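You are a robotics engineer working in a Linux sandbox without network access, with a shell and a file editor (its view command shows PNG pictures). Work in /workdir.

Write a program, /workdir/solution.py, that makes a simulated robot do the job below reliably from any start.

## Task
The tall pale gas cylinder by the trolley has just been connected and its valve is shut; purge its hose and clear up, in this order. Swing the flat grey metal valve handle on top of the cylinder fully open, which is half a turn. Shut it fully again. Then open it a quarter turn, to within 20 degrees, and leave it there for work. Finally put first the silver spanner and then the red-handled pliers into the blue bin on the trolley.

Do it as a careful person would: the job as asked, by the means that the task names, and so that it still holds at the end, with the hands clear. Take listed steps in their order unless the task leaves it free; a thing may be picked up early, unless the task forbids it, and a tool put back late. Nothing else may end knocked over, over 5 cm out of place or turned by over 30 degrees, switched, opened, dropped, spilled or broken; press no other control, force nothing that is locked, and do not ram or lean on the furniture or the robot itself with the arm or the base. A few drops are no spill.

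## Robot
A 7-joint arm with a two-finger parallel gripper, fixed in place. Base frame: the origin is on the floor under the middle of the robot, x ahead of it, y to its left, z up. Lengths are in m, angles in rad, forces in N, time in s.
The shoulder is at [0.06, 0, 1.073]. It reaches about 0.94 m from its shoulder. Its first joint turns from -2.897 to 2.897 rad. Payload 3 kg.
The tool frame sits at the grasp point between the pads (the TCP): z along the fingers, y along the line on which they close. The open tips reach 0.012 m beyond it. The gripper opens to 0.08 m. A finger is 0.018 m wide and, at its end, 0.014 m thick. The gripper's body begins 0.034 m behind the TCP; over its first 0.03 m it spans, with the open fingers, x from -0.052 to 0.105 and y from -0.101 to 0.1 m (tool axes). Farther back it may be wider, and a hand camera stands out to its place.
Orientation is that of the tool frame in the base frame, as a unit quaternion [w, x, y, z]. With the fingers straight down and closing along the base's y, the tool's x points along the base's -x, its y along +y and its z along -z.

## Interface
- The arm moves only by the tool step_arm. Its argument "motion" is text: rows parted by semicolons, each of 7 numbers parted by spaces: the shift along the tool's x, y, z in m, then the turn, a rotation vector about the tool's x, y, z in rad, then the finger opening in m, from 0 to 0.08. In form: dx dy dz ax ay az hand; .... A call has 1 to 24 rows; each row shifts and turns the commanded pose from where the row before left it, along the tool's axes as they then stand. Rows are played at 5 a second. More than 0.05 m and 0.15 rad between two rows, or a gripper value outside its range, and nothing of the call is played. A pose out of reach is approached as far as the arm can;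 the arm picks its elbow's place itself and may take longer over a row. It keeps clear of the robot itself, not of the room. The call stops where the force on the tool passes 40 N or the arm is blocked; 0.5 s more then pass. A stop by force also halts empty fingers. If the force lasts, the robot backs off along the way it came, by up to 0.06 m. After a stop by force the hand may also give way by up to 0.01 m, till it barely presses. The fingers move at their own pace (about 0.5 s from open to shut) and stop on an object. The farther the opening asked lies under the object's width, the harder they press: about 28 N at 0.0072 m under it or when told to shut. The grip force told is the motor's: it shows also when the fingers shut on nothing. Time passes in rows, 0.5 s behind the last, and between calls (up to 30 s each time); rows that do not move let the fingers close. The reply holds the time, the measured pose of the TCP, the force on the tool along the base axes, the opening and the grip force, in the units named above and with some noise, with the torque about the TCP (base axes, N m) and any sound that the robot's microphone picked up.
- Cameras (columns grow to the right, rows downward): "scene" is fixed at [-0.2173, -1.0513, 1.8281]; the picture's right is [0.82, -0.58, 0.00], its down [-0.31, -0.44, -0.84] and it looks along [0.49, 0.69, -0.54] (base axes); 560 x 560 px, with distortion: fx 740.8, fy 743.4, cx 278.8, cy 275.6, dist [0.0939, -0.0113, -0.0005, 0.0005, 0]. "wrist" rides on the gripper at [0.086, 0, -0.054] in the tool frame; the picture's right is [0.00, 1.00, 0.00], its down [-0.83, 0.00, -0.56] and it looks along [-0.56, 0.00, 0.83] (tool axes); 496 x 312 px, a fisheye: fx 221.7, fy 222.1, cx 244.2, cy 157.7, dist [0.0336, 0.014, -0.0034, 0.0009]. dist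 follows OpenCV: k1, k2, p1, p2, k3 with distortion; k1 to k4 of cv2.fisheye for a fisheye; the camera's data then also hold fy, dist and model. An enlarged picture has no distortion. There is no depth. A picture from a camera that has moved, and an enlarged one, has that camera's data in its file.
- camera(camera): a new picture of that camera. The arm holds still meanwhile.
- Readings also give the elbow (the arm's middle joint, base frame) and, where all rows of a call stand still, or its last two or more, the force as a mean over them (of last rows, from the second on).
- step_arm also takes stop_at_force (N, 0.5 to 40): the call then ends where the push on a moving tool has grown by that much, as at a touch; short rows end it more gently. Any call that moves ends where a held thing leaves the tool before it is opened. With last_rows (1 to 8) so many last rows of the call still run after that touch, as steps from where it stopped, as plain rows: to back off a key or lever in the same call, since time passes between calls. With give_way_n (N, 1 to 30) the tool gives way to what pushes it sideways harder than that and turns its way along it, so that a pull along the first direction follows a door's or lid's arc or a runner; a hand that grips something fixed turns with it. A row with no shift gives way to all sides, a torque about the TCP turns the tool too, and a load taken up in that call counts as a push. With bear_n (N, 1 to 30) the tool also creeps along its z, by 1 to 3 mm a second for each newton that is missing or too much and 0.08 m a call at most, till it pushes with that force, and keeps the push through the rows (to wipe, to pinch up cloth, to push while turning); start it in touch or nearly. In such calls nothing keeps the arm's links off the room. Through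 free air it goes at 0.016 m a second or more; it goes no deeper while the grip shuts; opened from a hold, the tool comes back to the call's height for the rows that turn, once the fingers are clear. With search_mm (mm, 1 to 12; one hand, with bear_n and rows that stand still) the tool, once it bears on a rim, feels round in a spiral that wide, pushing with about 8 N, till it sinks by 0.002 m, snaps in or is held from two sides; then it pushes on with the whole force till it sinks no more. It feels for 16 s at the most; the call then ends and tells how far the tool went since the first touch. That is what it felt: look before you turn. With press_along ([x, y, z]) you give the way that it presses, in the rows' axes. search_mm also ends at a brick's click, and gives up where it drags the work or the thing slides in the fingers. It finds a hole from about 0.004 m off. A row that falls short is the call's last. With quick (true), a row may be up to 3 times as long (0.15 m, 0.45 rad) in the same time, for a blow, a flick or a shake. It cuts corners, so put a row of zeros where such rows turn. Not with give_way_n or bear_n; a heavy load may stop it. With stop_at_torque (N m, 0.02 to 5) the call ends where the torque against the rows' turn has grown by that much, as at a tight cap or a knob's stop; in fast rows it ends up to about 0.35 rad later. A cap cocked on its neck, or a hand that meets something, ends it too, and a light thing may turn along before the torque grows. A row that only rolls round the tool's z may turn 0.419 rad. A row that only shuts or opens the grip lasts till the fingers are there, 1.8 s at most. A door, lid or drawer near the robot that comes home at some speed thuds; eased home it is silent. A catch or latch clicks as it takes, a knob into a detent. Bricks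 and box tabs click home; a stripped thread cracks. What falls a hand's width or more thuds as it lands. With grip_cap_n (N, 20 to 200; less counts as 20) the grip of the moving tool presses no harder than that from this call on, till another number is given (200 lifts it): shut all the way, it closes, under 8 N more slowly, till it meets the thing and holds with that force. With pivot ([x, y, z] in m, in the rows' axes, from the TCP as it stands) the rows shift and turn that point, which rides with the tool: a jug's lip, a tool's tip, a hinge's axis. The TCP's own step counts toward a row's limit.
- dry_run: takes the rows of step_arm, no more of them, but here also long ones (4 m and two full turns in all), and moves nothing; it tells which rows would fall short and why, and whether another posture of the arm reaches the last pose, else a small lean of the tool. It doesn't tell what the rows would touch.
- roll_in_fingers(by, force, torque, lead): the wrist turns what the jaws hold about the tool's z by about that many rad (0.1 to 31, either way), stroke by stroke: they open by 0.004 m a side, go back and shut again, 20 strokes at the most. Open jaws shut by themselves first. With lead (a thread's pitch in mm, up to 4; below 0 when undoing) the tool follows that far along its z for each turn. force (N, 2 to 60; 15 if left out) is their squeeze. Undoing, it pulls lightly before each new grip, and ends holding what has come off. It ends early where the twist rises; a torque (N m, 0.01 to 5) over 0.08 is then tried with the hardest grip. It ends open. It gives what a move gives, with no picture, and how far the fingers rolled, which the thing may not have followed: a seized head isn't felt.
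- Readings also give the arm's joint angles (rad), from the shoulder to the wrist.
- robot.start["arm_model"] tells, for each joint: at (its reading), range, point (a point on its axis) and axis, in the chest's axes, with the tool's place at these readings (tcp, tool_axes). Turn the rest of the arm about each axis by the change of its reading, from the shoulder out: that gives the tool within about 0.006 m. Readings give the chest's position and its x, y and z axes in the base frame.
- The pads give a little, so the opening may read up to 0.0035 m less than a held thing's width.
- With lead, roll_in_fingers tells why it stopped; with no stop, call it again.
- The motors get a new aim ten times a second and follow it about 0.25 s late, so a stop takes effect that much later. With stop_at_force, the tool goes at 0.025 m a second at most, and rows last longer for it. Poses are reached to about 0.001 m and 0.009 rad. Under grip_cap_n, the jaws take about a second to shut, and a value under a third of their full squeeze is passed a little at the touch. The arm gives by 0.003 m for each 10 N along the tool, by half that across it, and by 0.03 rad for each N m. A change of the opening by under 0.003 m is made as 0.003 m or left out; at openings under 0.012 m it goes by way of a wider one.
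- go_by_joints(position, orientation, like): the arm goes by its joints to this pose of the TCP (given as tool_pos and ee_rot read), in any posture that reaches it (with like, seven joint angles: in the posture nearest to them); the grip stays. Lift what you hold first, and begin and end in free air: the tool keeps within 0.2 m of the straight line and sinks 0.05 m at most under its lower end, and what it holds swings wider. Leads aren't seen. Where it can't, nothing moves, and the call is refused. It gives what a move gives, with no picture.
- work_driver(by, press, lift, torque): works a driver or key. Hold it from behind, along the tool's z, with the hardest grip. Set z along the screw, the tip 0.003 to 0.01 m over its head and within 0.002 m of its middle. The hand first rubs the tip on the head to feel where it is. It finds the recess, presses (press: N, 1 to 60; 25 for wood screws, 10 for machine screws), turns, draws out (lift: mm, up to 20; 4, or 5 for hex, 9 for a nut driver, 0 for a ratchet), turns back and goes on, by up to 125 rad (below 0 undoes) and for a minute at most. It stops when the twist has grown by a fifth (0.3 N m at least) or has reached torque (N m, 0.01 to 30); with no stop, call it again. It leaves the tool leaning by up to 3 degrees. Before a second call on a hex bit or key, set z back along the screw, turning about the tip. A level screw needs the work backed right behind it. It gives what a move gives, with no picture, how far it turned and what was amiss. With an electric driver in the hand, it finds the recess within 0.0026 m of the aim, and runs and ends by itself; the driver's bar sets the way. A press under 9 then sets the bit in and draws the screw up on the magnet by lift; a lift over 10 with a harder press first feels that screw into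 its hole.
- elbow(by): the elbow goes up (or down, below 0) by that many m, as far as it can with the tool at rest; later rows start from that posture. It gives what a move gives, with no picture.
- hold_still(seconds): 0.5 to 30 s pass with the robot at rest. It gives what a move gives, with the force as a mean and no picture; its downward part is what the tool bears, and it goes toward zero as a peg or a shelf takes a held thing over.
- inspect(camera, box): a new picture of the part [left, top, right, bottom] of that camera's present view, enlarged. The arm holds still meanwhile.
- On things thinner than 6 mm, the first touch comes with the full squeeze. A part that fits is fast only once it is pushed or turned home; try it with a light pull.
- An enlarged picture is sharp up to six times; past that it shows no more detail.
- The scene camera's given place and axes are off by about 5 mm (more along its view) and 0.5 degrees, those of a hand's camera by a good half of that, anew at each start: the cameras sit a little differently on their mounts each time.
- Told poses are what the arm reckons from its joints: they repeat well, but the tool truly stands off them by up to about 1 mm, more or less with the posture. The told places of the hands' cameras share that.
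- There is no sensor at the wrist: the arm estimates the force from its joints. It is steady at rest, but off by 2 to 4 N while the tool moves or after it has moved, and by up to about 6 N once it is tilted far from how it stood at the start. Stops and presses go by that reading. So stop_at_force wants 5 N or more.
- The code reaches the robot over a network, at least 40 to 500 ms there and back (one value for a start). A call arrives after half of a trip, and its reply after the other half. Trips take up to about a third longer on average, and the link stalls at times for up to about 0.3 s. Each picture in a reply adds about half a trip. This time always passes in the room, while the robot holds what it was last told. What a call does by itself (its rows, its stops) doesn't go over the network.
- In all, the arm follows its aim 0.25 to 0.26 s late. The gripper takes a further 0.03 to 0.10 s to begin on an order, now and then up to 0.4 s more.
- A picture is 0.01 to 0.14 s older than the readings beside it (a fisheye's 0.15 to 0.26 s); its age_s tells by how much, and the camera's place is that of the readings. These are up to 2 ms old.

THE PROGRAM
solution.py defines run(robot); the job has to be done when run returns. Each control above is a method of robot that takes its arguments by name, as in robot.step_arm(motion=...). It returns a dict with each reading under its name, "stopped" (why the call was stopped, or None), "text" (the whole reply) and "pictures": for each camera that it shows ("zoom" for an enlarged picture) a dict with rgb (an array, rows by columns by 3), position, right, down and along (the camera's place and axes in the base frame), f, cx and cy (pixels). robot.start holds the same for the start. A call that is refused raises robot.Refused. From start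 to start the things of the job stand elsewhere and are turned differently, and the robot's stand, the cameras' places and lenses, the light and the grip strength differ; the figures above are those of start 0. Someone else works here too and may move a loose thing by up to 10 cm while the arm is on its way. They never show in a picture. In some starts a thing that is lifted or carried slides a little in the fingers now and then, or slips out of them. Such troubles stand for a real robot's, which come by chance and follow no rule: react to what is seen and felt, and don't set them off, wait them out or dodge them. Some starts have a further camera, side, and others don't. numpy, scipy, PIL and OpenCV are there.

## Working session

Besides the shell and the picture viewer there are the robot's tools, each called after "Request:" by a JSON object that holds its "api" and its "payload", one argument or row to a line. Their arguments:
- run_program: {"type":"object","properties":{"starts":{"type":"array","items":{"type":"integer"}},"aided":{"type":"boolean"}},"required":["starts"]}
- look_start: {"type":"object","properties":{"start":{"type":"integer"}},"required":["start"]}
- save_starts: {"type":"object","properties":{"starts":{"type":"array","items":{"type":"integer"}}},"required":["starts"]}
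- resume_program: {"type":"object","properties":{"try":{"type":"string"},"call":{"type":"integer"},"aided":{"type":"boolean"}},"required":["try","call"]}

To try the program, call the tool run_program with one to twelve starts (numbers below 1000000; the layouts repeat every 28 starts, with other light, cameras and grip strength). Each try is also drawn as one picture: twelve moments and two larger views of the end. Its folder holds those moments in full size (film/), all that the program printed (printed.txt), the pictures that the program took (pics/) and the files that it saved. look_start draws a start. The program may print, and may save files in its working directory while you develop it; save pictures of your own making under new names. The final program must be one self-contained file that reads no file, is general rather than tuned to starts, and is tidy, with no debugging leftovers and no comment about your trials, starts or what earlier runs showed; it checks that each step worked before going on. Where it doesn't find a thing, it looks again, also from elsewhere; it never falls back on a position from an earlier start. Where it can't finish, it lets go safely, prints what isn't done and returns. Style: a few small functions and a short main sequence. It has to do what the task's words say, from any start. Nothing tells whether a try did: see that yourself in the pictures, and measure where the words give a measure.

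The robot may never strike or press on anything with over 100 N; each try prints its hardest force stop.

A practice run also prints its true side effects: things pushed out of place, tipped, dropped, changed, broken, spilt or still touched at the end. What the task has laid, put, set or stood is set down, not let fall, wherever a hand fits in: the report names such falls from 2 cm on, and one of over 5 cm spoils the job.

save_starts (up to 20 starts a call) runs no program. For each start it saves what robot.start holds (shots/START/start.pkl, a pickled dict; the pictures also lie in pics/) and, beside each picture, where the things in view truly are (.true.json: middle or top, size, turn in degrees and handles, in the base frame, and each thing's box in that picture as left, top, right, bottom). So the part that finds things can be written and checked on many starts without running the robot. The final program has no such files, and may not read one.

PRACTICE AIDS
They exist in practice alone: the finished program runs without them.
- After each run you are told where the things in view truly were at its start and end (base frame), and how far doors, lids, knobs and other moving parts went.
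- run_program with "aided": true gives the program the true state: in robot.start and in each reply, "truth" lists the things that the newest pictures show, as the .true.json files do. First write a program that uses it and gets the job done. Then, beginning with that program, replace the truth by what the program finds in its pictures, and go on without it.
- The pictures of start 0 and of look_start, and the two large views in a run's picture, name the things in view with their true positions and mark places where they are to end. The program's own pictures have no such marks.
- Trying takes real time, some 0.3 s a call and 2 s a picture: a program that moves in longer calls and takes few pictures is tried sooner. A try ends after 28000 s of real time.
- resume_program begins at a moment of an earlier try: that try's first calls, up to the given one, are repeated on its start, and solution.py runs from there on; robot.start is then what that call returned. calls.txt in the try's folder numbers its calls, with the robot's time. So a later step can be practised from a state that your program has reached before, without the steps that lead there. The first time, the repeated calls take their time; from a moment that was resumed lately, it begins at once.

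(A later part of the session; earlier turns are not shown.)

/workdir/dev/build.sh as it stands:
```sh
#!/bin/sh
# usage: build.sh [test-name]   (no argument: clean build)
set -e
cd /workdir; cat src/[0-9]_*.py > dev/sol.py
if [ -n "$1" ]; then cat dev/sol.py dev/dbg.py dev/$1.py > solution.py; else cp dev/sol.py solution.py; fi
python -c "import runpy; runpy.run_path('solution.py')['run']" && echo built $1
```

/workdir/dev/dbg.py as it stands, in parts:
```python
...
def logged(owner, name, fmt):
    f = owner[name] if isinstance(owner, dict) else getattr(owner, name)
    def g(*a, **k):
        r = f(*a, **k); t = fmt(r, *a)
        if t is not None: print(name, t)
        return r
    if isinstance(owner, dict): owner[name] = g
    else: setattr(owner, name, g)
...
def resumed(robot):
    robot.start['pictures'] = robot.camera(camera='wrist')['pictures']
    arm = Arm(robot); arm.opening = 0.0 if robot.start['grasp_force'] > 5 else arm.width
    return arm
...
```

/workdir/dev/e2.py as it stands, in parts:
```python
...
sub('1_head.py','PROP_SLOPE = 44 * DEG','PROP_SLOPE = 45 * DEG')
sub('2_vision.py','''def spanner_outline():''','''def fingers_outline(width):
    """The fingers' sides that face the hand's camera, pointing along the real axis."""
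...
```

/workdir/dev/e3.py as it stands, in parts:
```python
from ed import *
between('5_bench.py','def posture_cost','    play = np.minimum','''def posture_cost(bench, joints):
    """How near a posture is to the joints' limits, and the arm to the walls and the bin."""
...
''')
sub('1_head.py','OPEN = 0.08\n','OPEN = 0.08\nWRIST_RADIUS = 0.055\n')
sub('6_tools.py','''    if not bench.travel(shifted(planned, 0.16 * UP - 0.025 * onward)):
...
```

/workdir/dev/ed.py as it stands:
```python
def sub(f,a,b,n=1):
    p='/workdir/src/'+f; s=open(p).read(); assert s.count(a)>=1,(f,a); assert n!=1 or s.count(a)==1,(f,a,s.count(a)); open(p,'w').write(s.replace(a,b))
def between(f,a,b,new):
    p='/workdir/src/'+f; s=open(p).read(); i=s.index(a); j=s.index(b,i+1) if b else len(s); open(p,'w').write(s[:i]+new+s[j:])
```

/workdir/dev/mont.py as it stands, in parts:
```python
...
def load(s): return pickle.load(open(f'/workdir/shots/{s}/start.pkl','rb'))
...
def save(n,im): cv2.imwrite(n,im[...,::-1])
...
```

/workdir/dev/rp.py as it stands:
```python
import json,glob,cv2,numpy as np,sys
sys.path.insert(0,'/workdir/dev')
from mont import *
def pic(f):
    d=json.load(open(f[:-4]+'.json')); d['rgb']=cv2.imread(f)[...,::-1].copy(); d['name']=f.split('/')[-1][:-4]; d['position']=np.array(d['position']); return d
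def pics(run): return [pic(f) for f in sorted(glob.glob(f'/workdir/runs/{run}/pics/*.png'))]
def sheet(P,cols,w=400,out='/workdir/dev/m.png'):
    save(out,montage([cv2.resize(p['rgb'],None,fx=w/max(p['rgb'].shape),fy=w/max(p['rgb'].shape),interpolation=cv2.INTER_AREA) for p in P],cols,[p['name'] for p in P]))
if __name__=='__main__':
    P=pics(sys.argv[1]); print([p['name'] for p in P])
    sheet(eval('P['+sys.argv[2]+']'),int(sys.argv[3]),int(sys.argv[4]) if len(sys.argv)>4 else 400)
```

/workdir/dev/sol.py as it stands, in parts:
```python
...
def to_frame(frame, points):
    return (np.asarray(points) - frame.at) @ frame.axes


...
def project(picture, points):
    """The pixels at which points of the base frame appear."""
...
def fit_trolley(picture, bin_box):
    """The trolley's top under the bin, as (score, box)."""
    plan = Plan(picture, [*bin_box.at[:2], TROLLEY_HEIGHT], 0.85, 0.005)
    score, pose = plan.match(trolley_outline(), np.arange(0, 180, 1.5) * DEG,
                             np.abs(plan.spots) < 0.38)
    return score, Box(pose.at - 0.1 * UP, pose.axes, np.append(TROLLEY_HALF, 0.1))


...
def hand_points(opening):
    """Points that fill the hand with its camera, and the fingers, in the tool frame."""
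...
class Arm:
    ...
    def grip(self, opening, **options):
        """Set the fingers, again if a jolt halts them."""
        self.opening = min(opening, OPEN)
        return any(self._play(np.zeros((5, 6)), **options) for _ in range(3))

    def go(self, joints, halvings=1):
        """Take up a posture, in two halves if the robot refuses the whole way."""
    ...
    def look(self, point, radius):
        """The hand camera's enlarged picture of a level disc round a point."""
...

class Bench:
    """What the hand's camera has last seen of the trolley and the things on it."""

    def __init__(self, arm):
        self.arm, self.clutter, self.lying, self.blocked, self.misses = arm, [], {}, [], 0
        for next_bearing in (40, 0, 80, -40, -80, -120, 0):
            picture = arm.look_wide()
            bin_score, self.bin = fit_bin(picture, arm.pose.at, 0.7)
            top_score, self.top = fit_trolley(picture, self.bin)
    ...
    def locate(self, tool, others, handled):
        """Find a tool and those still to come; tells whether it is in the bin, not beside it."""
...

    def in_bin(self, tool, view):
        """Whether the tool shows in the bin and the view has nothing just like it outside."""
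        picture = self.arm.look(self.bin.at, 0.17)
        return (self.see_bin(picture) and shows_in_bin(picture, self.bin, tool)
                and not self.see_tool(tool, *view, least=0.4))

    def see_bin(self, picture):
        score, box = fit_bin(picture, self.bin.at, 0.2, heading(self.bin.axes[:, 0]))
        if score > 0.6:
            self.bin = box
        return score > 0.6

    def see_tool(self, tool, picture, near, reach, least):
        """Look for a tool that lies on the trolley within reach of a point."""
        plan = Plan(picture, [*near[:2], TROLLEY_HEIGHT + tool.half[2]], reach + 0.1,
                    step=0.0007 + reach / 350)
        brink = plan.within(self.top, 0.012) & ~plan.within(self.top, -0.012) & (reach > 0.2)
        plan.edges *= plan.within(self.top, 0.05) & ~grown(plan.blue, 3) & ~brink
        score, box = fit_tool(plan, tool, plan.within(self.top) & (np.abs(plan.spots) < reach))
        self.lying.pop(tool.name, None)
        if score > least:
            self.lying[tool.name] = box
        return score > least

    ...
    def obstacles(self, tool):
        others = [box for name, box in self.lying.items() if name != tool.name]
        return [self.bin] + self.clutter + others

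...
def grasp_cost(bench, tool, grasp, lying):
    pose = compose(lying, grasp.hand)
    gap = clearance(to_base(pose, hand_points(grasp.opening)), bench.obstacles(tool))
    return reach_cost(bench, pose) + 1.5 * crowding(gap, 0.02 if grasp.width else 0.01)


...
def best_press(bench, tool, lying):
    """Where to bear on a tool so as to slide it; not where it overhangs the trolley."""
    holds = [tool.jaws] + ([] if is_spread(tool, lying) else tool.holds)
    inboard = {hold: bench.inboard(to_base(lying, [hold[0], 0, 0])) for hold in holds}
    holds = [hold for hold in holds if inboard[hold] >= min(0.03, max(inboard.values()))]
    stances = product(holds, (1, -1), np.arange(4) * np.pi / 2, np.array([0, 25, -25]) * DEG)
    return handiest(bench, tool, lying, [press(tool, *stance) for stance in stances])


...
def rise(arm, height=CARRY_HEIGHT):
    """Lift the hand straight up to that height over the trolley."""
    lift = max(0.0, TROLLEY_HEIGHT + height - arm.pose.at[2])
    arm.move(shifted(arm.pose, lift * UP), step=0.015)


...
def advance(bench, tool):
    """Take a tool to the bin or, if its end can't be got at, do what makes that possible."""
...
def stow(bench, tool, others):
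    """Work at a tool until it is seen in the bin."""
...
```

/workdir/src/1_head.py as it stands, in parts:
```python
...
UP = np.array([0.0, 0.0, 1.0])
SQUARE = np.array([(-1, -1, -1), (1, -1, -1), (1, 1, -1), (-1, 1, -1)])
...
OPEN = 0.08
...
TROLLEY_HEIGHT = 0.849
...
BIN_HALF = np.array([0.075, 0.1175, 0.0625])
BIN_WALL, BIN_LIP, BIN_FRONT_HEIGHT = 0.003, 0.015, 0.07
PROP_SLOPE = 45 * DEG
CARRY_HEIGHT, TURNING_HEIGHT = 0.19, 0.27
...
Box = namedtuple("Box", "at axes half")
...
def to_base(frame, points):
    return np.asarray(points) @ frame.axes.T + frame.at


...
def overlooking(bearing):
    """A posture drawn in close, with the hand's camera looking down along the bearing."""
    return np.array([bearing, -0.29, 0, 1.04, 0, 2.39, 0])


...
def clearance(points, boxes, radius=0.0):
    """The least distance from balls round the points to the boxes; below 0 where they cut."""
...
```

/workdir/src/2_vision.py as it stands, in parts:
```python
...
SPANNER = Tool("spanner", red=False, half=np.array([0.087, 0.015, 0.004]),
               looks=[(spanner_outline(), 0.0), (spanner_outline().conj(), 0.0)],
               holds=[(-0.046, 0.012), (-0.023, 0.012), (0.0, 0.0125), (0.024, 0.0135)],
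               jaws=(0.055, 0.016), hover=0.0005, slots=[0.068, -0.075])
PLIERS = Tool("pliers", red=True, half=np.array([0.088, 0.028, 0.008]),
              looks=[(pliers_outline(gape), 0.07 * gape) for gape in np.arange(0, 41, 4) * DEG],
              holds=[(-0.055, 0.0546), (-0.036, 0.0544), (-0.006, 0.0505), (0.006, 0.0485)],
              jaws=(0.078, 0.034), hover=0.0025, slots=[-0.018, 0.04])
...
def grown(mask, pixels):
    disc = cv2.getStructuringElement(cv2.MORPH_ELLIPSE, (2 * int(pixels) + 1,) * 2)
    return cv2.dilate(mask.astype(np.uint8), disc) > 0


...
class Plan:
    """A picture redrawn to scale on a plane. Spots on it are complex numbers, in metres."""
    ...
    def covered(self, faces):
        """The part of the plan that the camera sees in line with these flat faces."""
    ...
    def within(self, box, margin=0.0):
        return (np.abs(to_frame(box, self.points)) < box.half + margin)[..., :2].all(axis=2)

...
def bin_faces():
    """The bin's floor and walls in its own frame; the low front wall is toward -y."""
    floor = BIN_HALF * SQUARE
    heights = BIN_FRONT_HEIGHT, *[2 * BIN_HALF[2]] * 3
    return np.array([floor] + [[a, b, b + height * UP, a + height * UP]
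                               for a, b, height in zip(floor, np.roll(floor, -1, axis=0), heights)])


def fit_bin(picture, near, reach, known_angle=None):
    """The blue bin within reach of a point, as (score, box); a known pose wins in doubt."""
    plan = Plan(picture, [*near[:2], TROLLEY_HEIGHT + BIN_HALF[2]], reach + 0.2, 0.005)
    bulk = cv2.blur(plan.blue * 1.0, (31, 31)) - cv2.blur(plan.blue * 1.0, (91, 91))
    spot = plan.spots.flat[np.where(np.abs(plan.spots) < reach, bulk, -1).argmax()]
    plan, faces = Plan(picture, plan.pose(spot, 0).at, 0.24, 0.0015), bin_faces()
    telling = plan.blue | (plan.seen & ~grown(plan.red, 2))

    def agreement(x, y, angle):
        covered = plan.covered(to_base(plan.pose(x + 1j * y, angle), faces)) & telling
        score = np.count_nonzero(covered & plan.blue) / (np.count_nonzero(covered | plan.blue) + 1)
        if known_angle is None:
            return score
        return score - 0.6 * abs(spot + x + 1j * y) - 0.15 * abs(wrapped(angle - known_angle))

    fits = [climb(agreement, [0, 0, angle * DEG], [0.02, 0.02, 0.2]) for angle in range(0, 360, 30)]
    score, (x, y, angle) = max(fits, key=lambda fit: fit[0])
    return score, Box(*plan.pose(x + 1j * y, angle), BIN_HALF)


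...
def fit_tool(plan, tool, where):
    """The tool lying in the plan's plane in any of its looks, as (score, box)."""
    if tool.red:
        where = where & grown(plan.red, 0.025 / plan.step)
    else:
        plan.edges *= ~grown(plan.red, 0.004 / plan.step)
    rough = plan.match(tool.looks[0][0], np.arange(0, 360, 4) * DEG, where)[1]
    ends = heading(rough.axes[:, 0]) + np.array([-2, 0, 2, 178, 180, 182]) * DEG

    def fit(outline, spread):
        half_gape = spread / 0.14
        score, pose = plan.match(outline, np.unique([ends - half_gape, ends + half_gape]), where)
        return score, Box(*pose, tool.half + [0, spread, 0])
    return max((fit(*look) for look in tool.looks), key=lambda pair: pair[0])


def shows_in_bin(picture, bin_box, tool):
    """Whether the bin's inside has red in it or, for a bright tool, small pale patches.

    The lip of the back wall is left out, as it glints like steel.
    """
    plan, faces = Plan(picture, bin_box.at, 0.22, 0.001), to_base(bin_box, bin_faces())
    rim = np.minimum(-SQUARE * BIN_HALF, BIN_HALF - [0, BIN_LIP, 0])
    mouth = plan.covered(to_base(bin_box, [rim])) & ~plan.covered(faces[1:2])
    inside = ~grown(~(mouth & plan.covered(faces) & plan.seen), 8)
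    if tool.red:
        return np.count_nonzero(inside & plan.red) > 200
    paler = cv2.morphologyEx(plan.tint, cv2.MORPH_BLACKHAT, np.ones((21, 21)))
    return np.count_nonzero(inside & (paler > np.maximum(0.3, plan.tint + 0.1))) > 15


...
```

```bash
cd /workdir/dev; python - <<'E'
from ed import *
sub('1_head.py','PROP_SLOPE = 45','RIM_HEIGHT = TROLLEY_HEIGHT + 2 * BIN_HALF[2]\nPROP_SLOPE = 45')
sub('2_vision.py','''def fit_bin(picture''','''def bin_walls(bin_box):
    return [Box(to_base(bin_box, face.mean(axis=0)), bin_box.axes, np.ptp(face, axis=0) / 2)
            for face in bin_faces()[1:]]


def bin_mouth(bin_box):
    """A box centred on the bin's opening, which ends at the glossy lip of the back wall."""
    half = BIN_HALF - [0, BIN_LIP / 2, 0]
    return Box(to_base(bin_box, [0, -BIN_LIP / 2, half[2]]), bin_box.axes, half)


def fit_bin(picture''')
between('2_vision.py','def shows_in_bin','    if tool.red:\n        return np.count','''def shows_in_bin(picture, bin_box, tool):
    """Whether the bin's inside has red in it or, for a bright tool, small pale patches."""
    plan, faces = Plan(picture, bin_box.at, 0.22, 0.001), to_base(bin_box, bin_faces())
    mouth = bin_mouth(bin_box)
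    through = plan.covered(to_base(mouth, [SQUARE * mouth.half * [1, 1, 0]]))
    inside = ~grown(~(through & plan.covered(faces) & plan.seen) | plan.covered(faces[1:2]), 8)
''')
sub('5_bench.py','''class Bench:''','''def is_perched(point):
    return point[2] > RIM_HEIGHT


class Bench:''')
between('5_bench.py','    def in_bin(','    def see_bin(','''    def in_bin(self, tool, view):
        """Whether the tool shows in the bin, and lies neither on its rim nor on the trolley."""
        picture = self.arm.look(self.bin.at, 0.17)
        return (self.see_bin(picture) and shows_in_bin(picture, self.bin, tool)
                and not self.on_rim(tool, picture) and not self.see_tool(tool, *view, least=0.4))

    def on_rim(self, tool, picture):
        """Whether the tool bridges the bin's mouth, unless closer looks have belied that."""
        mouth = bin_mouth(self.bin)
        near = mouth.at + tool.half[2] * UP
        if self.misses < 2 and self.see_tool(tool, picture, near, 0.13, least=0.52):
            ends = to_base(self.lying[tool.name], tool.half * [[1, 0, 0], [-1, 0, 0]])
            if clearance(ends, [mouth]) < -0.004:
                del self.lying[tool.name]
        return tool.name in self.lying

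''')
between('5_bench.py','        """Look for a tool that lies on the trolley','        score, box = fit_tool','''        """Look for a tool within reach of a point, on the trolley or on the bin's rim."""
        level = RIM_HEIGHT if is_perched(near) else TROLLEY_HEIGHT
        plan = Plan(picture, [*near[:2], level + tool.half[2]], reach + 0.1,
                    step=0.0007 + reach / 350)
        brink = plan.within(self.top, 0.012) & ~plan.within(self.top, -0.012) & (reach > 0.2)
        not_bin = grown(~plan.blue, 3) if is_perched(near) else ~grown(plan.blue, 3)
        plan.edges *= plan.within(self.top, 0.05) & not_bin & ~brink
''')
sub('5_bench.py','''    gap = clearance(to_base(pose, hand_points(grasp.opening)), bench.obstacles(tool))
''','''    things = bin_walls(bench.bin) if is_perched(lying.at) else bench.obstacles(tool)
    gap = clearance(to_base(pose, hand_points(grasp.opening)), things)
''')
sub('5_bench.py','''not where it overhangs the trolley."""
''','''only where the trolley backs it."""
    if is_perched(lying.at):
        return np.inf, None
''')
E
cat > t5.py <<'E'
logged(Bench, 'on_rim', lambda r, *a: '! #%d %s' % (SPY.n, r))
@debug
def run(robot):
    arm = resumed(robot); arm.grip(OPEN); arm.go(overlooking(-0.4)); bench = Bench(arm)
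    try:
        if not bench.locate(SPANNER, [PLIERS], True):
            advance(bench, SPANNER)
            if not arm.opening: arm.grip(arm.width + 0.014)
            rise(arm)
        if not bench.locate(SPANNER, [PLIERS], True): stow(bench, SPANNER, [PLIERS])
        stow(bench, PLIERS, [])
    except Failed as e: print('Not done', e)
E
cd ..; dev/build.sh t5; awk 'length>100' dev/sol.py
```

```text
built t5
```

Request:
{"api": "resume_program", "payload": {
  "try": "047_start162",
  "call": 243,
  "aided": true
}}

```text
start 162: the program ran to its end; ended at 814 s after 139 calls; force stops 0; side effects: none; picture: runs/048_start162/film.png
truly, at the start (base frame, m): gas cylinder valve middle [0.1, -0.844, 1.391], turned to 0.0 degrees (shut 0.0, open 180.0); spanner middle [0.292, -0.39, 0.853], turned 62.0 degrees; parts bin middle [0.62, -0.119, 0.911], turned 68.0 degrees; pliers middle [0.44, -0.371, 0.857], turned 88.0 degrees
truly, at the end (base frame, m): gas cylinder valve middle [0.1, -0.844, 1.391], turned to 88.0 degrees (shut 0.0, open 180.0); spanner middle [0.555, -0.107, 0.909], turned -112.0 degrees; parts bin middle [0.615, -0.131, 0.911], turned 69.0 degrees; pliers middle [0.62, -0.131, 0.909], turned -108.0 degrees
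truly, parts that move: gas cylinder valve turns from 0 (shut) to 180 (open) degrees: 0 at the start, 0 to 180 on the way, 88 at the end
shows_in_bin ! #10 True; on_rim ! #10 True; pick_up ! #37 spanner (-0.046 0 32) True w0.0120; lower_into_bin ! #48 (-1, 0.068) True z0.950 w0.0120; shows_in_bin ! #56 True; on_rim ! #56 False; pick_up ! #81 pliers (-0.006 0 0) True w0.0492; lay_down ! #89 [ 0.341 -0.335  0.867] y135 w0.0488; shows_in_bin ! #97 False; pick_up ! #119 pliers (-0.055 180 -12) True w0.0542; lower_into_bin ! #131 (-1, -0.018) True z0.968 w0.0542; shows_in_bin ! #139 True; on_rim ! #139 False
```

```bash
cd /workdir/dev; head -40 ../runs/048_start162/log.txt | cut -c1-170; python rp.py 048_start162 :16 6 250 | tail -1
```

```text
fit_camera 0.66 [-0.002  0.005  0.003]
fit_bin #5 0.89 [ 0.617 -0.118  0.911] y68 true [0.62, -0.119, 0.911] y68.0 t0 [0.849, 0.974]
fit_bin #8 0.89 [ 0.618 -0.119  0.911] y68 true [0.62, -0.119, 0.911] y68.0 t0 [0.849, 0.974]
find_clutter [array([ 0.586, -0.33 ,  0.883])]
fit_bin #10 0.92 [ 0.618 -0.118  0.911] y68 true [0.62, -0.119, 0.911] y68.0 t0 [0.849, 0.974]
shows_in_bin ! #10 True
fit_tool #10 spanner 0.69 [ 0.52  -0.151  0.978] y-85 h0.015 true [0.526, -0.153, 0.976] y-84.0 t2 [0.969, 0.983]
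on_rim ! #10 True
fit_tool #10 pliers 0.65 [ 0.427 -0.367  0.857] y87 h0.028 true [0.44, -0.371, 0.857] y88.0 t1 [0.847, 0.866]
fit_tool #12 pliers 0.65 [ 0.427 -0.367  0.857] y88 h0.028 true [0.44, -0.371, 0.857] y88.0 t1 [0.847, 0.866]
fit_tool #19 spanner 0.60 [ 0.525 -0.155  0.978] y-84 h0.015 true [0.526, -0.153, 0.976] y-84.0 t2 [0.969, 0.983]
fit_tool #22 spanner 0.57 [ 0.526 -0.155  0.978] y-84 h0.015 true [0.526, -0.153, 0.976] y-84.0 t2 [0.969, 0.983]
inhand #36 w0.0120 z1.039 tilt 3 rel [ 0.03  -0.001  0.035] foot [1.018, 1.033]
pick_up ! #37 spanner (-0.046 0 32) True w0.0120
fit_bin #42 0.88 [ 0.618 -0.123  0.911] y68 true [0.62, -0.119, 0.911] y68.0 t0 [0.849, 0.974]
fit_bin #45 0.95 [ 0.618 -0.124  0.911] y68 true [0.62, -0.119, 0.911] y68.0 t0 [0.849, 0.974]
lower_into_bin ! #48 (-1, 0.068) True z0.950 w0.0120
inhand #49 w0.0120 z0.950 tilt 41 rel [ 0.033 -0.001  0.032] foot [0.851, 0.972]
fit_bin #54 0.91 [ 0.613 -0.124  0.911] y70 true [0.615, -0.125, 0.911] y70.0 t0 [0.849, 0.974]
find_clutter [array([ 0.586, -0.33 ,  0.883])]
fit_bin #56 0.94 [ 0.614 -0.124  0.911] y70 true [0.615, -0.125, 0.911] y70.0 t0 [0.849, 0.974]
shows_in_bin ! #56 True
fit_tool #56 spanner 0.26 [ 0.645 -0.207  0.978] y-19 h0.015 true [0.555, -0.103, 0.909] y-111.0 t38 [0.851, 0.966]
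on_rim ! #56 False
fit_tool #56 spanner 0.28 [ 0.402 -0.366  0.853] y-113 h0.015 true [0.555, -0.103, 0.909] y-111.0 t38 [0.851, 0.966]
fit_bin #59 0.91 [ 0.613 -0.124  0.911] y70 true [0.615, -0.125, 0.911] y70.0 t0 [0.849, 0.974]
find_clutter [array([ 0.586, -0.33 ,  0.883])]
fit_tool #59 pliers 0.63 [ 0.427 -0.366  0.857] y87 h0.028 true [0.44, -0.371, 0.857] y88.0 t1 [0.847, 0.866]
fit_tool #61 pliers 0.65 [ 0.428 -0.366  0.857] y88 h0.028 true [0.44, -0.371, 0.857] y88.0 t1 [0.847, 0.866]
fit_tool #68 pliers 0.67 [ 0.432 -0.367  0.857] y88 h0.028 true [0.44, -0.371, 0.857] y88.0 t1 [0.847, 0.866]
fit_tool #71 pliers 0.66 [ 0.432 -0.37   0.857] y88 h0.028 true [0.44, -0.371, 0.857] y88.0 t1 [0.847, 0.866]
inhand #80 w0.0492 z1.039 tilt 1 rel [0.002 0.007 0.007] foot [1.022, 1.041]
pick_up ! #81 pliers (-0.006 0 0) True w0.0492
stop 87 stopped in row 20: the force on the tool changed by as much as was ask [0.3407, -0.3351, 0.8671] [2.7, -0.4, -2.0]
inhand #88 w0.0488 z0.867 tilt 3 rel [-0.     0.007  0.009] foot [0.848, 0.868]
lay_down ! #89 [ 0.341 -0.335  0.867] y135 w0.0488
inhand #90 w0.0488 z0.867 tilt 3 rel [0.    0.007 0.009] foot [0.848, 0.868]
fit_bin #95 0.91 [ 0.613 -0.124  0.911] y70 true [0.615, -0.125, 0.911] y70.0 t0 [0.849, 0.974]
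find_clutter [array([ 0.586, -0.33 ,  0.883])]
fit_bin #97 0.94 [ 0.614 -0.124  0.911] y70 true [0.615, -0.125, 0.911] y70.0 t0 [0.849, 0.974]
['289_wrist', '293_wrist', '296_zoom', '298_zoom', '300_zoom', '308_zoom', '311_zoom', '326_wrist', '332_zoom', '335_zoom', '340_wrist', '345_zoom', '347_zoom', '350_zoom', '352_zoom', '360_zoom', '363_zoom', '373_wrist', '381_wrist', '383_wrist', '389_zoom', '391_zoom', '393_zoom', '401_zoom', '404_zoom', '413_wrist', '420_zoom', '423_zoom', '428_wrist', '433_zoom', '435_zoom']
```

View /workdir/dev/m.png

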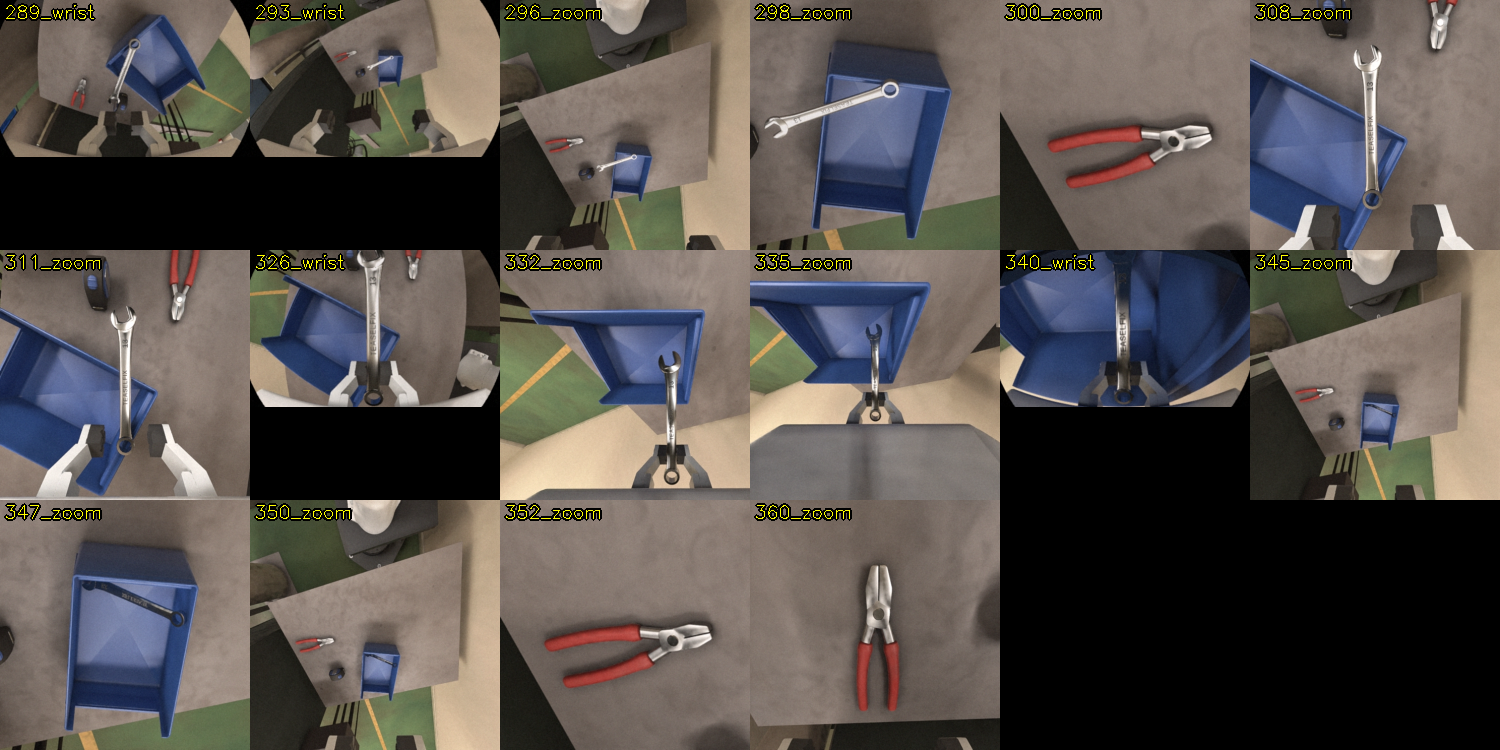

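```bash
cd /workdir; dev/build.sh; cd dev; cat > g5.py <<'E'
from rp import *
from sol import *
import pickle
from multiprocessing import Pool
cv2.setNumThreads(1)
R=pickle.load(open('bins.pkl','rb'))
J=[];seen=set()
for run,f,b,kind,o in R:
    p=pic(f); b=Box(*b)
    for k,t in enumerate((SPANNER,PLIERS)):
        if (run,k) not in seen and shows_in_bin(p,b,t):
            seen.add((run,k)); J.append((run,f,tuple(b),k,o))
            if kind=='first': print('false in-bin',run)
def one(j):
    run,f,b,k,o=j; B=Bench.__new__(Bench); B.lying={}; B.misses=0; B.bin=Box(*b); B.top=fit_trolley(pic(o),B.bin)[1]
    return run,k,B.on_rim((SPANNER,PLIERS)[k],pic(f))
with Pool(2) as P: O=P.map(one,J)
print(len(O),[o for o in O if o[2]])
E
time OMP_NUM_THREADS=1 python g5.py
```

```text
built
175 [('026_start69', 1, True), ('047_start162', 0, True)]
real	6m11.796s
user	11m40.724s
sys	0m6.704s
```

```bash
cd /workdir/dev; python - <<'E'
from rp import *
import sol
from sol import *
import pickle
_f=sol.fit_tool
def ft(*a):
    r=_f(*a); print(r[0],r[1].half); return r
sol.fit_tool=ft
run,f,b,k,o=[r for r in pickle.load(open('bins.pkl','rb')) if r[0]=='026_start69'][-1]
B=Bench.__new__(Bench); B.lying={}; B.misses=0; B.bin=Box(*b); B.top=fit_trolley(pic(o),B.bin)[1]; p=pic(f)
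print(B.on_rim(PLIERS,p)); box=B.lying['pliers']; e=to_base(box,PLIERS.half*[[1,0,0],[-1,0,0]]); print(to_frame(B.bin,e),clearance(e,[bin_mouth(B.bin)]))
im=p['rgb'].copy()
for q in project(p,e): cv2.circle(im,tuple(int(v) for v in q),4,(255,255,0),-1)
save('m.png',im)
E
```

```text
0.5749804297184195 [0.088 0.028 0.008]
True
[[-0.10193617  0.01311641  0.0705    ]
 [ 0.07244744  0.03691462  0.0705    ]] -0.0025525554433227654
```

View /workdir/dev/m.png

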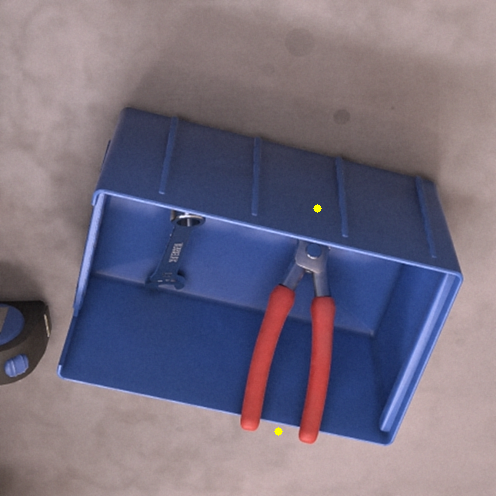

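```bash
cd /workdir/dev; python - <<'E'
from ed import *
sub('5_bench.py','clearance(ends, [mouth]) < -0.004','clearance(ends, [mouth]) < 0')
E
cat > t5.py <<'E'
def on_rim(self, tool, picture):
    return self.misses < 2 and self.see_tool(tool, picture, bin_mouth(self.bin).at + tool.half[2] * UP, 0.13, least=0.52)
Bench.on_rim = on_rim
logged(Bench, 'on_rim', lambda r, *a: '! #%d %s' % (SPY.n, r))
@debug
def run(robot):
    arm = resumed(robot); arm.grip(OPEN); bench = Bench(arm)
    try:
        for _ in range(5):
            if 'pliers' not in bench.lying and bench.locate(PLIERS, [], True): break
            advance(bench, PLIERS)
            if not arm.opening: arm.grip(arm.width + 0.014)
            rise(arm)
    except Failed as e: print('Not done', e)
E
cd ..; dev/build.sh t5; tail -1 runs/045_start143/calls.txt
```

```text
built t5
297 668.1 s go_by_joints
```

Request:
{"api": "resume_program", "payload": {
  "try": "045_start143",
  "call": 297,
  "aided": true
}}

```text
start 143: the program ran to its end; ended at 744 s after 35 calls; force stops 0; side effects: none; picture: runs/049_start143/film.png
truly, at the start (base frame, m): gas cylinder valve middle [0.794, 0.1, 1.391], turned to 0.0 degrees (shut 0.0, open 180.0); spanner middle [0.306, 0.463, 0.853], turned 173.0 degrees; parts bin middle [0.083, 0.692, 0.911], turned 62.0 degrees; pliers middle [0.045, 0.319, 0.857], turned 50.0 degrees
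truly, at the end (base frame, m): gas cylinder valve middle [0.794, 0.1, 1.391], turned to 89.1 degrees (shut 0.0, open 180.0); spanner middle [0.024, 0.725, 0.909], turned -116.0 degrees; parts bin middle [0.083, 0.692, 0.911], turned 62.0 degrees; pliers middle [0.093, 0.689, 0.909], turned -116.0 degrees
truly, parts that move: gas cylinder valve turns from 0 (shut) to 180 (open) degrees: 0 at the start, 0 to 180 on the way, 89.1 at the end
shows_in_bin ! #9 True; on_rim ! #9 True; inspect ! #16 miss pliers; pick_up ! #16 pliers (-0.055 180 0) False w0.0770; shows_in_bin ! #22 True; on_rim ! #22 True; inspect ! #29 miss pliers; pick_up ! #29 pliers (-0.055 180 0) False w0.0770; shows_in_bin ! #35 True; on_rim ! #35 False
```

```bash
cd /workdir; grep -v "fit_bin\|clutter" runs/049_*/log.txt | cut -c1-150; dev/build.sh
```

```text
fit_camera 0.69 [ 0.001  0.001 -0.001]
shows_in_bin ! #9 True
fit_tool #9 pliers 0.61 [0.102 0.64  0.982] y-107 h0.028 true [0.093, 0.689, 0.909] y-116.0 t38 [0.85, 0.968]
on_rim ! #9 True
fit_tool #16 pliers 0.01 [-0.029  0.508  0.982] y173 h0.033 true [0.093, 0.689, 0.909] y-116.0 t38 [0.85, 0.968]
inspect ! #16 miss pliers
pick_up ! #16 pliers (-0.055 180 0) False w0.0770
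shows_in_bin ! #22 True
fit_tool #22 pliers 0.61 [0.102 0.64  0.982] y-107 h0.028 true [0.093, 0.689, 0.909] y-116.0 t38 [0.85, 0.968]
on_rim ! #22 True
fit_tool #29 pliers 0.01 [-0.029  0.509  0.982] y176 h0.028 true [0.093, 0.689, 0.909] y-116.0 t38 [0.85, 0.968]
inspect ! #29 miss pliers
pick_up ! #29 pliers (-0.055 180 0) False w0.0770
shows_in_bin ! #35 True
on_rim ! #35 False
fit_tool #35 pliers 0.11 [0.099 0.741 0.857] y-111 h0.033 true [0.093, 0.689, 0.909] y-116.0 t38 [0.85, 0.968]
built
```

```bash
cd /workdir; dev/build.sh; cp solution.py dev/sol_v4_clean.py; awk 'length>100' solution.py; grep -n "truth\|open(\|print\|SPY\|pickle" solution.py; diff dev/sol_v3_clean.py solution.py
```

```text
built
1227:        print(f"Not done: {', '.join(left)} ({reason}).")
30a31
> RIM_HEIGHT = TROLLEY_HEIGHT + 2 * BIN_HALF[2]
374a376,386
> def bin_walls(bin_box):
>     return [Box(to_base(bin_box, face.mean(axis=0)), bin_box.axes, np.ptp(face, axis=0) / 2)
>             for face in bin_faces()[1:]]
> 
> 
> def bin_mouth(bin_box):
>     """A box centred on the bin's opening, which ends at the glossy lip of the back wall."""
>     half = BIN_HALF - [0, BIN_LIP / 2, 0]
>     return Box(to_base(bin_box, [0, -BIN_LIP / 2, half[2]]), bin_box.axes, half)
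> 
> 
420,423c432
<     """Whether the bin's inside has red in it or, for a bright tool, small pale patches.
< 
<     The lip of the back wall is left out, as it glints like steel.
<     """
---
>     """Whether the bin's inside has red in it or, for a bright tool, small pale patches."""
425,427c434,436
<     rim = np.minimum(-SQUARE * BIN_HALF, BIN_HALF - [0, BIN_LIP, 0])
<     mouth = plan.covered(to_base(bin_box, [rim])) & ~plan.covered(faces[1:2])
<     inside = ~grown(~(mouth & plan.covered(faces) & plan.seen), 8)
---
>     mouth = bin_mouth(bin_box)
>     through = plan.covered(to_base(mouth, [SQUARE * mouth.half * [1, 1, 0]]))
>     inside = ~grown(~(through & plan.covered(faces) & plan.seen) | plan.covered(faces[1:2]), 8)
741a751,754
> def is_perched(point):
>     return point[2] > RIM_HEIGHT
> 
> 
793c806
<         """Whether the tool shows in the bin and the view has nothing just like it outside."""
---
>         """Whether the tool shows in the bin, and lies neither on its rim nor on the trolley."""
796c809,819
<                 and not self.see_tool(tool, *view, least=0.4))
---
>                 and not self.on_rim(tool, picture) and not self.see_tool(tool, *view, least=0.4))
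> 
>     def on_rim(self, tool, picture):
>         """Whether the tool bridges the bin's mouth, unless closer looks have belied that."""
>         mouth = bin_mouth(self.bin)
>         near = mouth.at + tool.half[2] * UP
>         if self.misses < 2 and self.see_tool(tool, picture, near, 0.13, least=0.52):
>             ends = to_base(self.lying[tool.name], tool.half * [[1, 0, 0], [-1, 0, 0]])
>             if clearance(ends, [mouth]) < 0:
>                 del self.lying[tool.name]
>         return tool.name in self.lying
805,806c828,830
<         """Look for a tool that lies on the trolley within reach of a point."""
<         plan = Plan(picture, [*near[:2], TROLLEY_HEIGHT + tool.half[2]], reach + 0.1,
---
>         """Look for a tool within reach of a point, on the trolley or on the bin's rim."""
>         level = RIM_HEIGHT if is_perched(near) else TROLLEY_HEIGHT
>         plan = Plan(picture, [*near[:2], level + tool.half[2]], reach + 0.1,
809c833,834
<         plan.edges *= plan.within(self.top, 0.05) & ~grown(plan.blue, 3) & ~brink
---
>         not_bin = grown(~plan.blue, 3) if is_perched(near) else ~grown(plan.blue, 3)
>         plan.edges *= plan.within(self.top, 0.05) & not_bin & ~brink
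924c949,950
<     gap = clearance(to_base(pose, hand_points(grasp.opening)), bench.obstacles(tool))
---
>     things = bin_walls(bench.bin) if is_perched(lying.at) else bench.obstacles(tool)
>     gap = clearance(to_base(pose, hand_points(grasp.opening)), things)
969c995,997
<     """Where to bear on a tool so as to slide it; not where it overhangs the trolley."""
---
>     """Where to bear on a tool so as to slide it; only where the trolley backs it."""
>     if is_perched(lying.at):
>         return np.inf, None
```

Request:
{"api": "run_program", "payload": {
  "starts": [164,165,166,167,168,169,170,171,172,173]
}}

```text
start 164: the program ran to its end; ended at 545 s after 256 calls; force stops 0; side effects: none; picture: runs/050_start164/film.png
truly, at the start (base frame, m): gas cylinder valve middle [0.15, -0.844, 1.391], turned to 0.0 degrees (shut 0.0, open 180.0); spanner middle [0.493, -0.187, 0.853], turned 48.0 degrees; parts bin middle [0.48, 0.041, 0.911], turned 123.0 degrees; pliers middle [0.465, -0.362, 0.857], turned 4.0 degrees
truly, at the end (base frame, m): gas cylinder valve middle [0.15, -0.844, 1.391], turned to 89.9 degrees (shut 0.0, open 180.0); spanner middle [0.427, 0.004, 0.909], turned -56.0 degrees; parts bin middle [0.482, 0.039, 0.911], turned 124.0 degrees; pliers middle [0.489, 0.047, 0.909], turned -56.0 degrees
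truly, parts that move: gas cylinder valve turns from 0 (shut) to 180 (open) degrees: 0 at the start, 0 to 180 on the way, 89.9 at the end

start 165: the program ran to its end; ended at 538 s after 257 calls; force stops 0; side effects: none; picture: runs/050_start165/film.png
truly, at the start (base frame, m): gas cylinder valve middle [0.844, 0.2, 1.391], turned to 0.0 degrees (shut 0.0, open 180.0); spanner middle [0.384, 0.361, 0.853], turned -4.0 degrees; parts bin middle [-0.006, 0.414, 0.911], turned 79.0 degrees; pliers middle [0.205, 0.346, 0.857], turned -121.0 degrees
truly, at the end (base frame, m): gas cylinder valve middle [0.844, 0.2, 1.391], turned to 89.2 degrees (shut 0.0, open 180.0); spanner middle [-0.076, 0.428, 0.909], turned 78.0 degrees; parts bin middle [-0.006, 0.414, 0.911], turned 79.0 degrees; pliers middle [0.02, 0.407, 0.909], turned 82.0 degrees
truly, parts that move: gas cylinder valve turns from 0 (shut) to 180 (open) degrees: 0 at the start, 0 to 180 on the way, 89.2 at the end

start 166: the program ran to its end; ended at 581 s after 266 calls; force stops 0; side effects: none; picture: runs/050_start166/film.png
truly, at the start (base frame, m): gas cylinder valve middle [0.703, -0.42, 1.391], turned to 0.0 degrees (shut 0.0, open 180.0); spanner middle [0.65, 0.192, 0.853], turned 155.0 degrees; parts bin middle [0.532, 0.421, 0.911], turned -121.0 degrees; pliers middle [0.534, 0.182, 0.857], turned 135.0 degrees
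truly, at the end (base frame, m): gas cylinder valve middle [0.703, -0.42, 1.391], turned to 89.7 degrees (shut 0.0, open 180.0); spanner middle [0.588, 0.388, 0.909], turned 61.0 degrees; parts bin middle [0.532, 0.423, 0.911], turned -121.0 degrees; pliers middle [0.524, 0.425, 0.909], turned 60.0 degrees
truly, parts that move: gas cylinder valve turns from 0 (shut) to 180 (open) degrees: 0 at the start, 0 to 180 on the way, 89.7 at the end

start 167: the program ran to its end; ended at 855 s after 386 calls; force stops 0; side effects: none; picture: runs/050_start167/film.png
truly, at the start (base frame, m): gas cylinder valve middle [0.1, -0.844, 1.391], turned to 0.0 degrees (shut 0.0, open 180.0); spanner middle [0.605, -0.424, 0.853], turned -111.0 degrees; parts bin middle [0.609, -0.074, 0.911], turned -30.0 degrees; pliers middle [0.444, -0.359, 0.857], turned 91.0 degrees
truly, at the end (base frame, m): gas cylinder valve middle [0.1, -0.844, 1.391], turned to 87.4 degrees (shut 0.0, open 180.0); spanner middle [0.654, -0.023, 0.918], turned 151.0 degrees; parts bin middle [0.609, -0.074, 0.911], turned -30.0 degrees; pliers middle [0.606, -0.083, 0.909], turned 150.0 degrees
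truly, parts that move: gas cylinder valve turns from 0 (shut) to 180 (open) degrees: 0 at the start, 0 to 180 on the way, 87.4 at the end

start 168: the program ran to its end; ended at 474 s after 229 calls; force stops 0; side effects: none; picture: runs/050_start168/film.png
truly, at the start (base frame, m): gas cylinder valve middle [0.15, -0.744, 1.391], turned to 0.0 degrees (shut 0.0, open 180.0); spanner middle [0.549, -0.26, 0.853], turned 29.0 degrees; parts bin middle [0.403, 0.156, 0.911], turned -40.0 degrees; pliers middle [0.369, -0.274, 0.857], turned -107.0 degrees
truly, at the end (base frame, m): gas cylinder valve middle [0.15, -0.744, 1.391], turned to 89.0 degrees (shut 0.0, open 180.0); spanner middle [0.448, 0.208, 0.909], turned -40.0 degrees; parts bin middle [0.405, 0.155, 0.911], turned -40.0 degrees; pliers middle [0.386, 0.136, 0.909], turned -40.0 degrees
truly, parts that move: gas cylinder valve turns from 0 (shut) to 180 (open) degrees: 0 at the start, 0 to 180 on the way, 89 at the end

start 169: the program ran to its end; ended at 690 s after 331 calls; force stops 0; side effects: none; picture: runs/050_start169/film.png
truly, at the start (base frame, m): gas cylinder valve middle [0.1, -0.844, 1.391], turned to 0.0 degrees (shut 0.0, open 180.0); spanner middle [0.574, -0.401, 0.853], turned -59.0 degrees; parts bin middle [0.536, -0.096, 0.911], turned -4.0 degrees; pliers middle [0.386, -0.329, 0.857], turned -58.0 degrees
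truly, at the end (base frame, m): gas cylinder valve middle [0.1, -0.844, 1.391], turned to 88.0 degrees (shut 0.0, open 180.0); spanner middle [0.51, -0.026, 0.924], turned 1.0 degrees; parts bin middle [0.539, -0.097, 0.911], turned -3.0 degrees; pliers middle [0.533, -0.121, 0.913], turned -3.0 degrees
truly, parts that move: gas cylinder valve turns from 0 (shut) to 180 (open) degrees: 0 at the start, 0 to 180 on the way, 88 at the end

start 170: the program ran to its end; ended at 628 s after 299 calls; force stops 0; side effects: none; picture: runs/050_start170/film.png
truly, at the start (base frame, m): gas cylinder valve middle [0.526, -0.385, 1.391], turned to 0.0 degrees (shut 0.0, open 180.0); spanner middle [0.446, 0.378, 0.853], turned 137.0 degrees; parts bin middle [0.301, 0.596, 0.911], turned 105.0 degrees; pliers middle [0.436, 0.274, 0.857], turned 140.0 degrees
truly, at the end (base frame, m): gas cylinder valve middle [0.526, -0.385, 1.391], turned to 89.0 degrees (shut 0.0, open 180.0); spanner middle [0.235, 0.578, 0.909], turned 106.0 degrees; parts bin middle [0.301, 0.598, 0.911], turned 106.0 degrees; pliers middle [0.325, 0.603, 0.909], turned 107.0 degrees
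truly, parts that move: gas cylinder valve turns from 0 (shut) to 180 (open) degrees: 0 at the start, 0 to 180 on the way, 89 at the end

start 171: the program ran to its end; ended at 1294 s after 514 calls; force stops 0; side effects: pliers was let fall 2 cm into its place; picture: runs/050_start171/film.png
truly, at the start (base frame, m): gas cylinder valve middle [0.794, 0.1, 1.391], turned to 0.0 degrees (shut 0.0, open 180.0); spanner middle [0.306, 0.463, 0.853], turned 173.0 degrees; parts bin middle [0.083, 0.692, 0.911], turned 62.0 degrees; pliers middle [0.044, 0.319, 0.857], turned 50.0 degrees
truly, at the end (base frame, m): gas cylinder valve middle [0.794, 0.1, 1.391], turned to 89.1 degrees (shut 0.0, open 180.0); spanner middle [0.024, 0.724, 0.909], turned -117.0 degrees; parts bin middle [0.083, 0.692, 0.911], turned 62.0 degrees; pliers middle [-0.143, 0.452, 0.857], turned -88.0 degrees
truly, parts that move: gas cylinder valve turns from 0 (shut) to 180 (open) degrees: 0 at the start, 0 to 180 on the way, 89.1 at the end
Not done: putting the pliers away (the pliers can't be got into the bin).

start 172: the program ran to its end; ended at 711 s after 326 calls; force stops 0; side effects: none; picture: runs/050_start172/film.png
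truly, at the start (base frame, m): gas cylinder valve middle [0.894, 0.25, 1.391], turned to 0.0 degrees (shut 0.0, open 180.0); spanner middle [0.42, 0.49, 0.853], turned -143.0 degrees; parts bin middle [0.19, 0.572, 0.911], turned 64.0 degrees; pliers middle [0.349, 0.356, 0.857], turned -180.0 degrees
truly, at the end (base frame, m): gas cylinder valve middle [0.894, 0.25, 1.391], turned to 89.9 degrees (shut 0.0, open 180.0); spanner middle [0.131, 0.602, 0.909], turned -114.0 degrees; parts bin middle [0.19, 0.572, 0.911], turned 64.0 degrees; pliers middle [0.202, 0.573, 0.914], turned -115.0 degrees
truly, parts that move: gas cylinder valve turns from 0 (shut) to 180 (open) degrees: 0 at the start, 0 to 180 on the way, 89.9 at the end

start 173: the program ran to its end; ended at 751 s after 319 calls; force stops 0; side effects: none; picture: runs/050_start173/film.png
truly, at the start (base frame, m): gas cylinder valve middle [0.703, -0.42, 1.391], turned to 0.0 degrees (shut 0.0, open 180.0); spanner middle [0.43, 0.088, 0.853], turned -130.0 degrees; parts bin middle [0.429, 0.401, 0.911], turned -76.0 degrees; pliers middle [0.622, 0.169, 0.857], turned 121.0 degrees
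truly, at the end (base frame, m): gas cylinder valve middle [0.703, -0.42, 1.391], turned to 90.5 degrees (shut 0.0, open 180.0); spanner middle [0.496, 0.414, 0.909], turned -77.0 degrees; parts bin middle [0.43, 0.401, 0.911], turned -79.0 degrees; pliers middle [0.406, 0.394, 0.91], turned 102.0 degrees
truly, parts that move: gas cylinder valve turns from 0 (shut) to 180 (open) degrees: 0 at the start, 0 to 180 on the way, 90.5 at the end
```

```bash
cd /workdir; sed -n '150,514p' runs/050_start171/calls.txt | awk '{printf "%s:%s:%s ", $1,int($2),substr($4,1,1)}'; echo; cd dev; python - <<'E'
from rp import *
P=pics('050_start171'); i=[k for k,p in enumerate(P) if int(p['name'][:3])>=225][0]; print(len(P),i)
sheet(P[i:i+48],8,200)
E
```

```text
150:315:h 151:315:i 152:322:h 153:322:i 154:332:h 155:332:i 156:338:s 157:341:g 158:344:g 159:346:g 160:349:s 161:351:h 162:351:i 163:357:s 164:358:h 165:359:i 166:362:s 167:368:s 168:369:s 169:370:s 170:371:s 171:373:s 172:377:s 173:379:s 174:388:g 175:390:g 176:392:g 177:398:s 178:400:s 179:405:s 180:407:s 181:409:s 182:412:s 183:415:g 184:417:h 185:417:i 186:420:h 187:420:i 188:425:h 189:426:i 190:436:h 191:436:i 192:442:s 193:444:g 194:448:g 195:449:g 196:453:s 197:454:h 198:454:i 199:460:s 200:461:h 201:462:i 202:465:s 203:471:s 204:472:s 205:473:s 206:474:s 207:477:s 208:480:s 209:482:s 210:484:g 211:486:g 212:488:g 213:489:h 214:489:i 215:494:s 216:496:h 217:496:i 218:502:s 219:508:s 220:509:s 221:511:s 222:514:s 223:518:g 224:519:h 225:519:i 226:523:h 227:523:i 228:529:g 229:531:h 230:531:i 231:543:h 232:543:i 233:550:s 234:552:g 235:557:g 236:559:g 237:562:s 238:564:h 239:564:i 240:572:s 241:573:h 242:573:i 243:579:s 244:584:s 245:586:s 246:587:s 247:589:s 248:592:s 249:594:s 250:604:g 251:611:g 252:613:g 253:619:s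 254:621:s 255:626:s 256:628:s 257:630:s 258:634:s 259:637:g 260:638:h 261:639:i 262:642:h 263:642:i 264:651:h 265:651:i 266:657:s 267:660:g 268:664:g 269:666:g 270:670:s 271:672:h 272:672:i 273:679:s 274:681:h 275:681:i 276:686:s 277:691:s 278:693:s 279:694:s 280:695:s 281:697:s 282:699:s 283:700:s 284:702:s 285:705:s 286:709:g 287:710:h 288:711:i 289:714:h 290:714:i 291:723:h 292:723:i 293:730:s 294:732:g 295:736:g 296:738:g 297:742:s 298:743:h 299:743:i 300:752:s 301:753:h 302:753:i 303:760:s 304:762:s 305:764:g 306:766:g 307:768:g 308:770:s 309:772:s 310:773:g 311:778:g 312:781:g 313:783:s 314:785:s 315:787:g 316:788:g 317:790:g 318:793:s 319:795:h 320:795:i 321:800:s 322:803:g 323:804:h 324:805:i 325:808:h 326:808:i 327:817:h 328:818:i 329:823:s 330:825:g 331:827:g 332:829:g 333:832:s 334:834:h 335:834:i 336:839:s 337:842:g 338:843:h 339:843:i 340:847:h 341:847:i 342:856:h 343:856:i 344:862:s 345:864:g 346:866:g 347:868:g 348:872:s 349:873:h 350:873:i 351:878:s 352:881:g 353:882:h 354:882:i 355:885:h 356:886:i 357:895:h 358:895:i 359:901:s 360:903:g 361:905:g 362:907:g 363:910:s 364:911:h 365:912:i 366:917:s 367:920:g 368:921:h 369:922:i 370:925:h 371:925:i 372:935:h 373:935:i 374:941:s 375:943:g 376:945:g 377:947:g 378:950:s 379:951:h 380:952:i 381:956:s 382:959:g 383:961:h 384:961:i 385:964:h 386:965:i 387:974:h 388:975:i 389:980:s 390:983:g 391:984:g 392:986:g 393:989:s 394:991:h 395:991:i 396:996:s 397:999:g 398:1001:h 399:1001:i 400:1004:h 401:1004:i 402:1014:h 403:1014:i 404:1019:s 405:1022:g 406:1023:g 407:1025:g 408:1029:s 409:1030:h 410:1030:i 411:1035:s 412:1038:g 413:1040:h 414:1040:i 415:1043:h 416:1043:i 417:1053:h 418:1053:i 419:1058:s 420:1061:g 421:1063:g 422:1065:g 423:1068:s 424:1069:h 425:1070:i 426:1074:s 427:1078:g 428:1079:h 429:1079:i 430:1082:h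 431:1083:i 432:1092:h 433:1092:i 434:1098:s 435:1100:g 436:1102:g 437:1104:g 438:1107:s 439:1108:h 440:1109:i 441:1113:s 442:1116:g 443:1118:h 444:1118:i 445:1121:h 446:1121:i 447:1129:h 448:1129:i 449:1134:s 450:1137:g 451:1139:g 452:1141:g 453:1145:s 454:1147:h 455:1147:i 456:1151:s 457:1154:g 458:1156:h 459:1156:i 460:1159:h 461:1159:i 462:1168:h 463:1168:i 464:1173:s 465:1176:g 466:1178:g 467:1179:g 468:1183:s 469:1184:h 470:1184:i 471:1189:s 472:1192:g 473:1193:h 474:1194:i 475:1196:h 476:1197:i 477:1204:h 478:1205:i 479:1210:s 480:1213:g 481:1214:g 482:1217:g 483:1220:s 484:1222:h 485:1222:i 486:1226:s 487:1230:g 488:1231:h 489:1231:i 490:1234:h 491:1235:i 492:1244:h 493:1244:i 494:1250:s 495:1253:g 496:1255:g 497:1256:g 498:1260:s 499:1261:h 500:1261:i 501:1267:s 502:1270:g 503:1271:h 504:1271:i 505:1275:h 506:1275:i 507:1285:h 508:1285:i 509:1291:s 510:1294:s 
111 36
```

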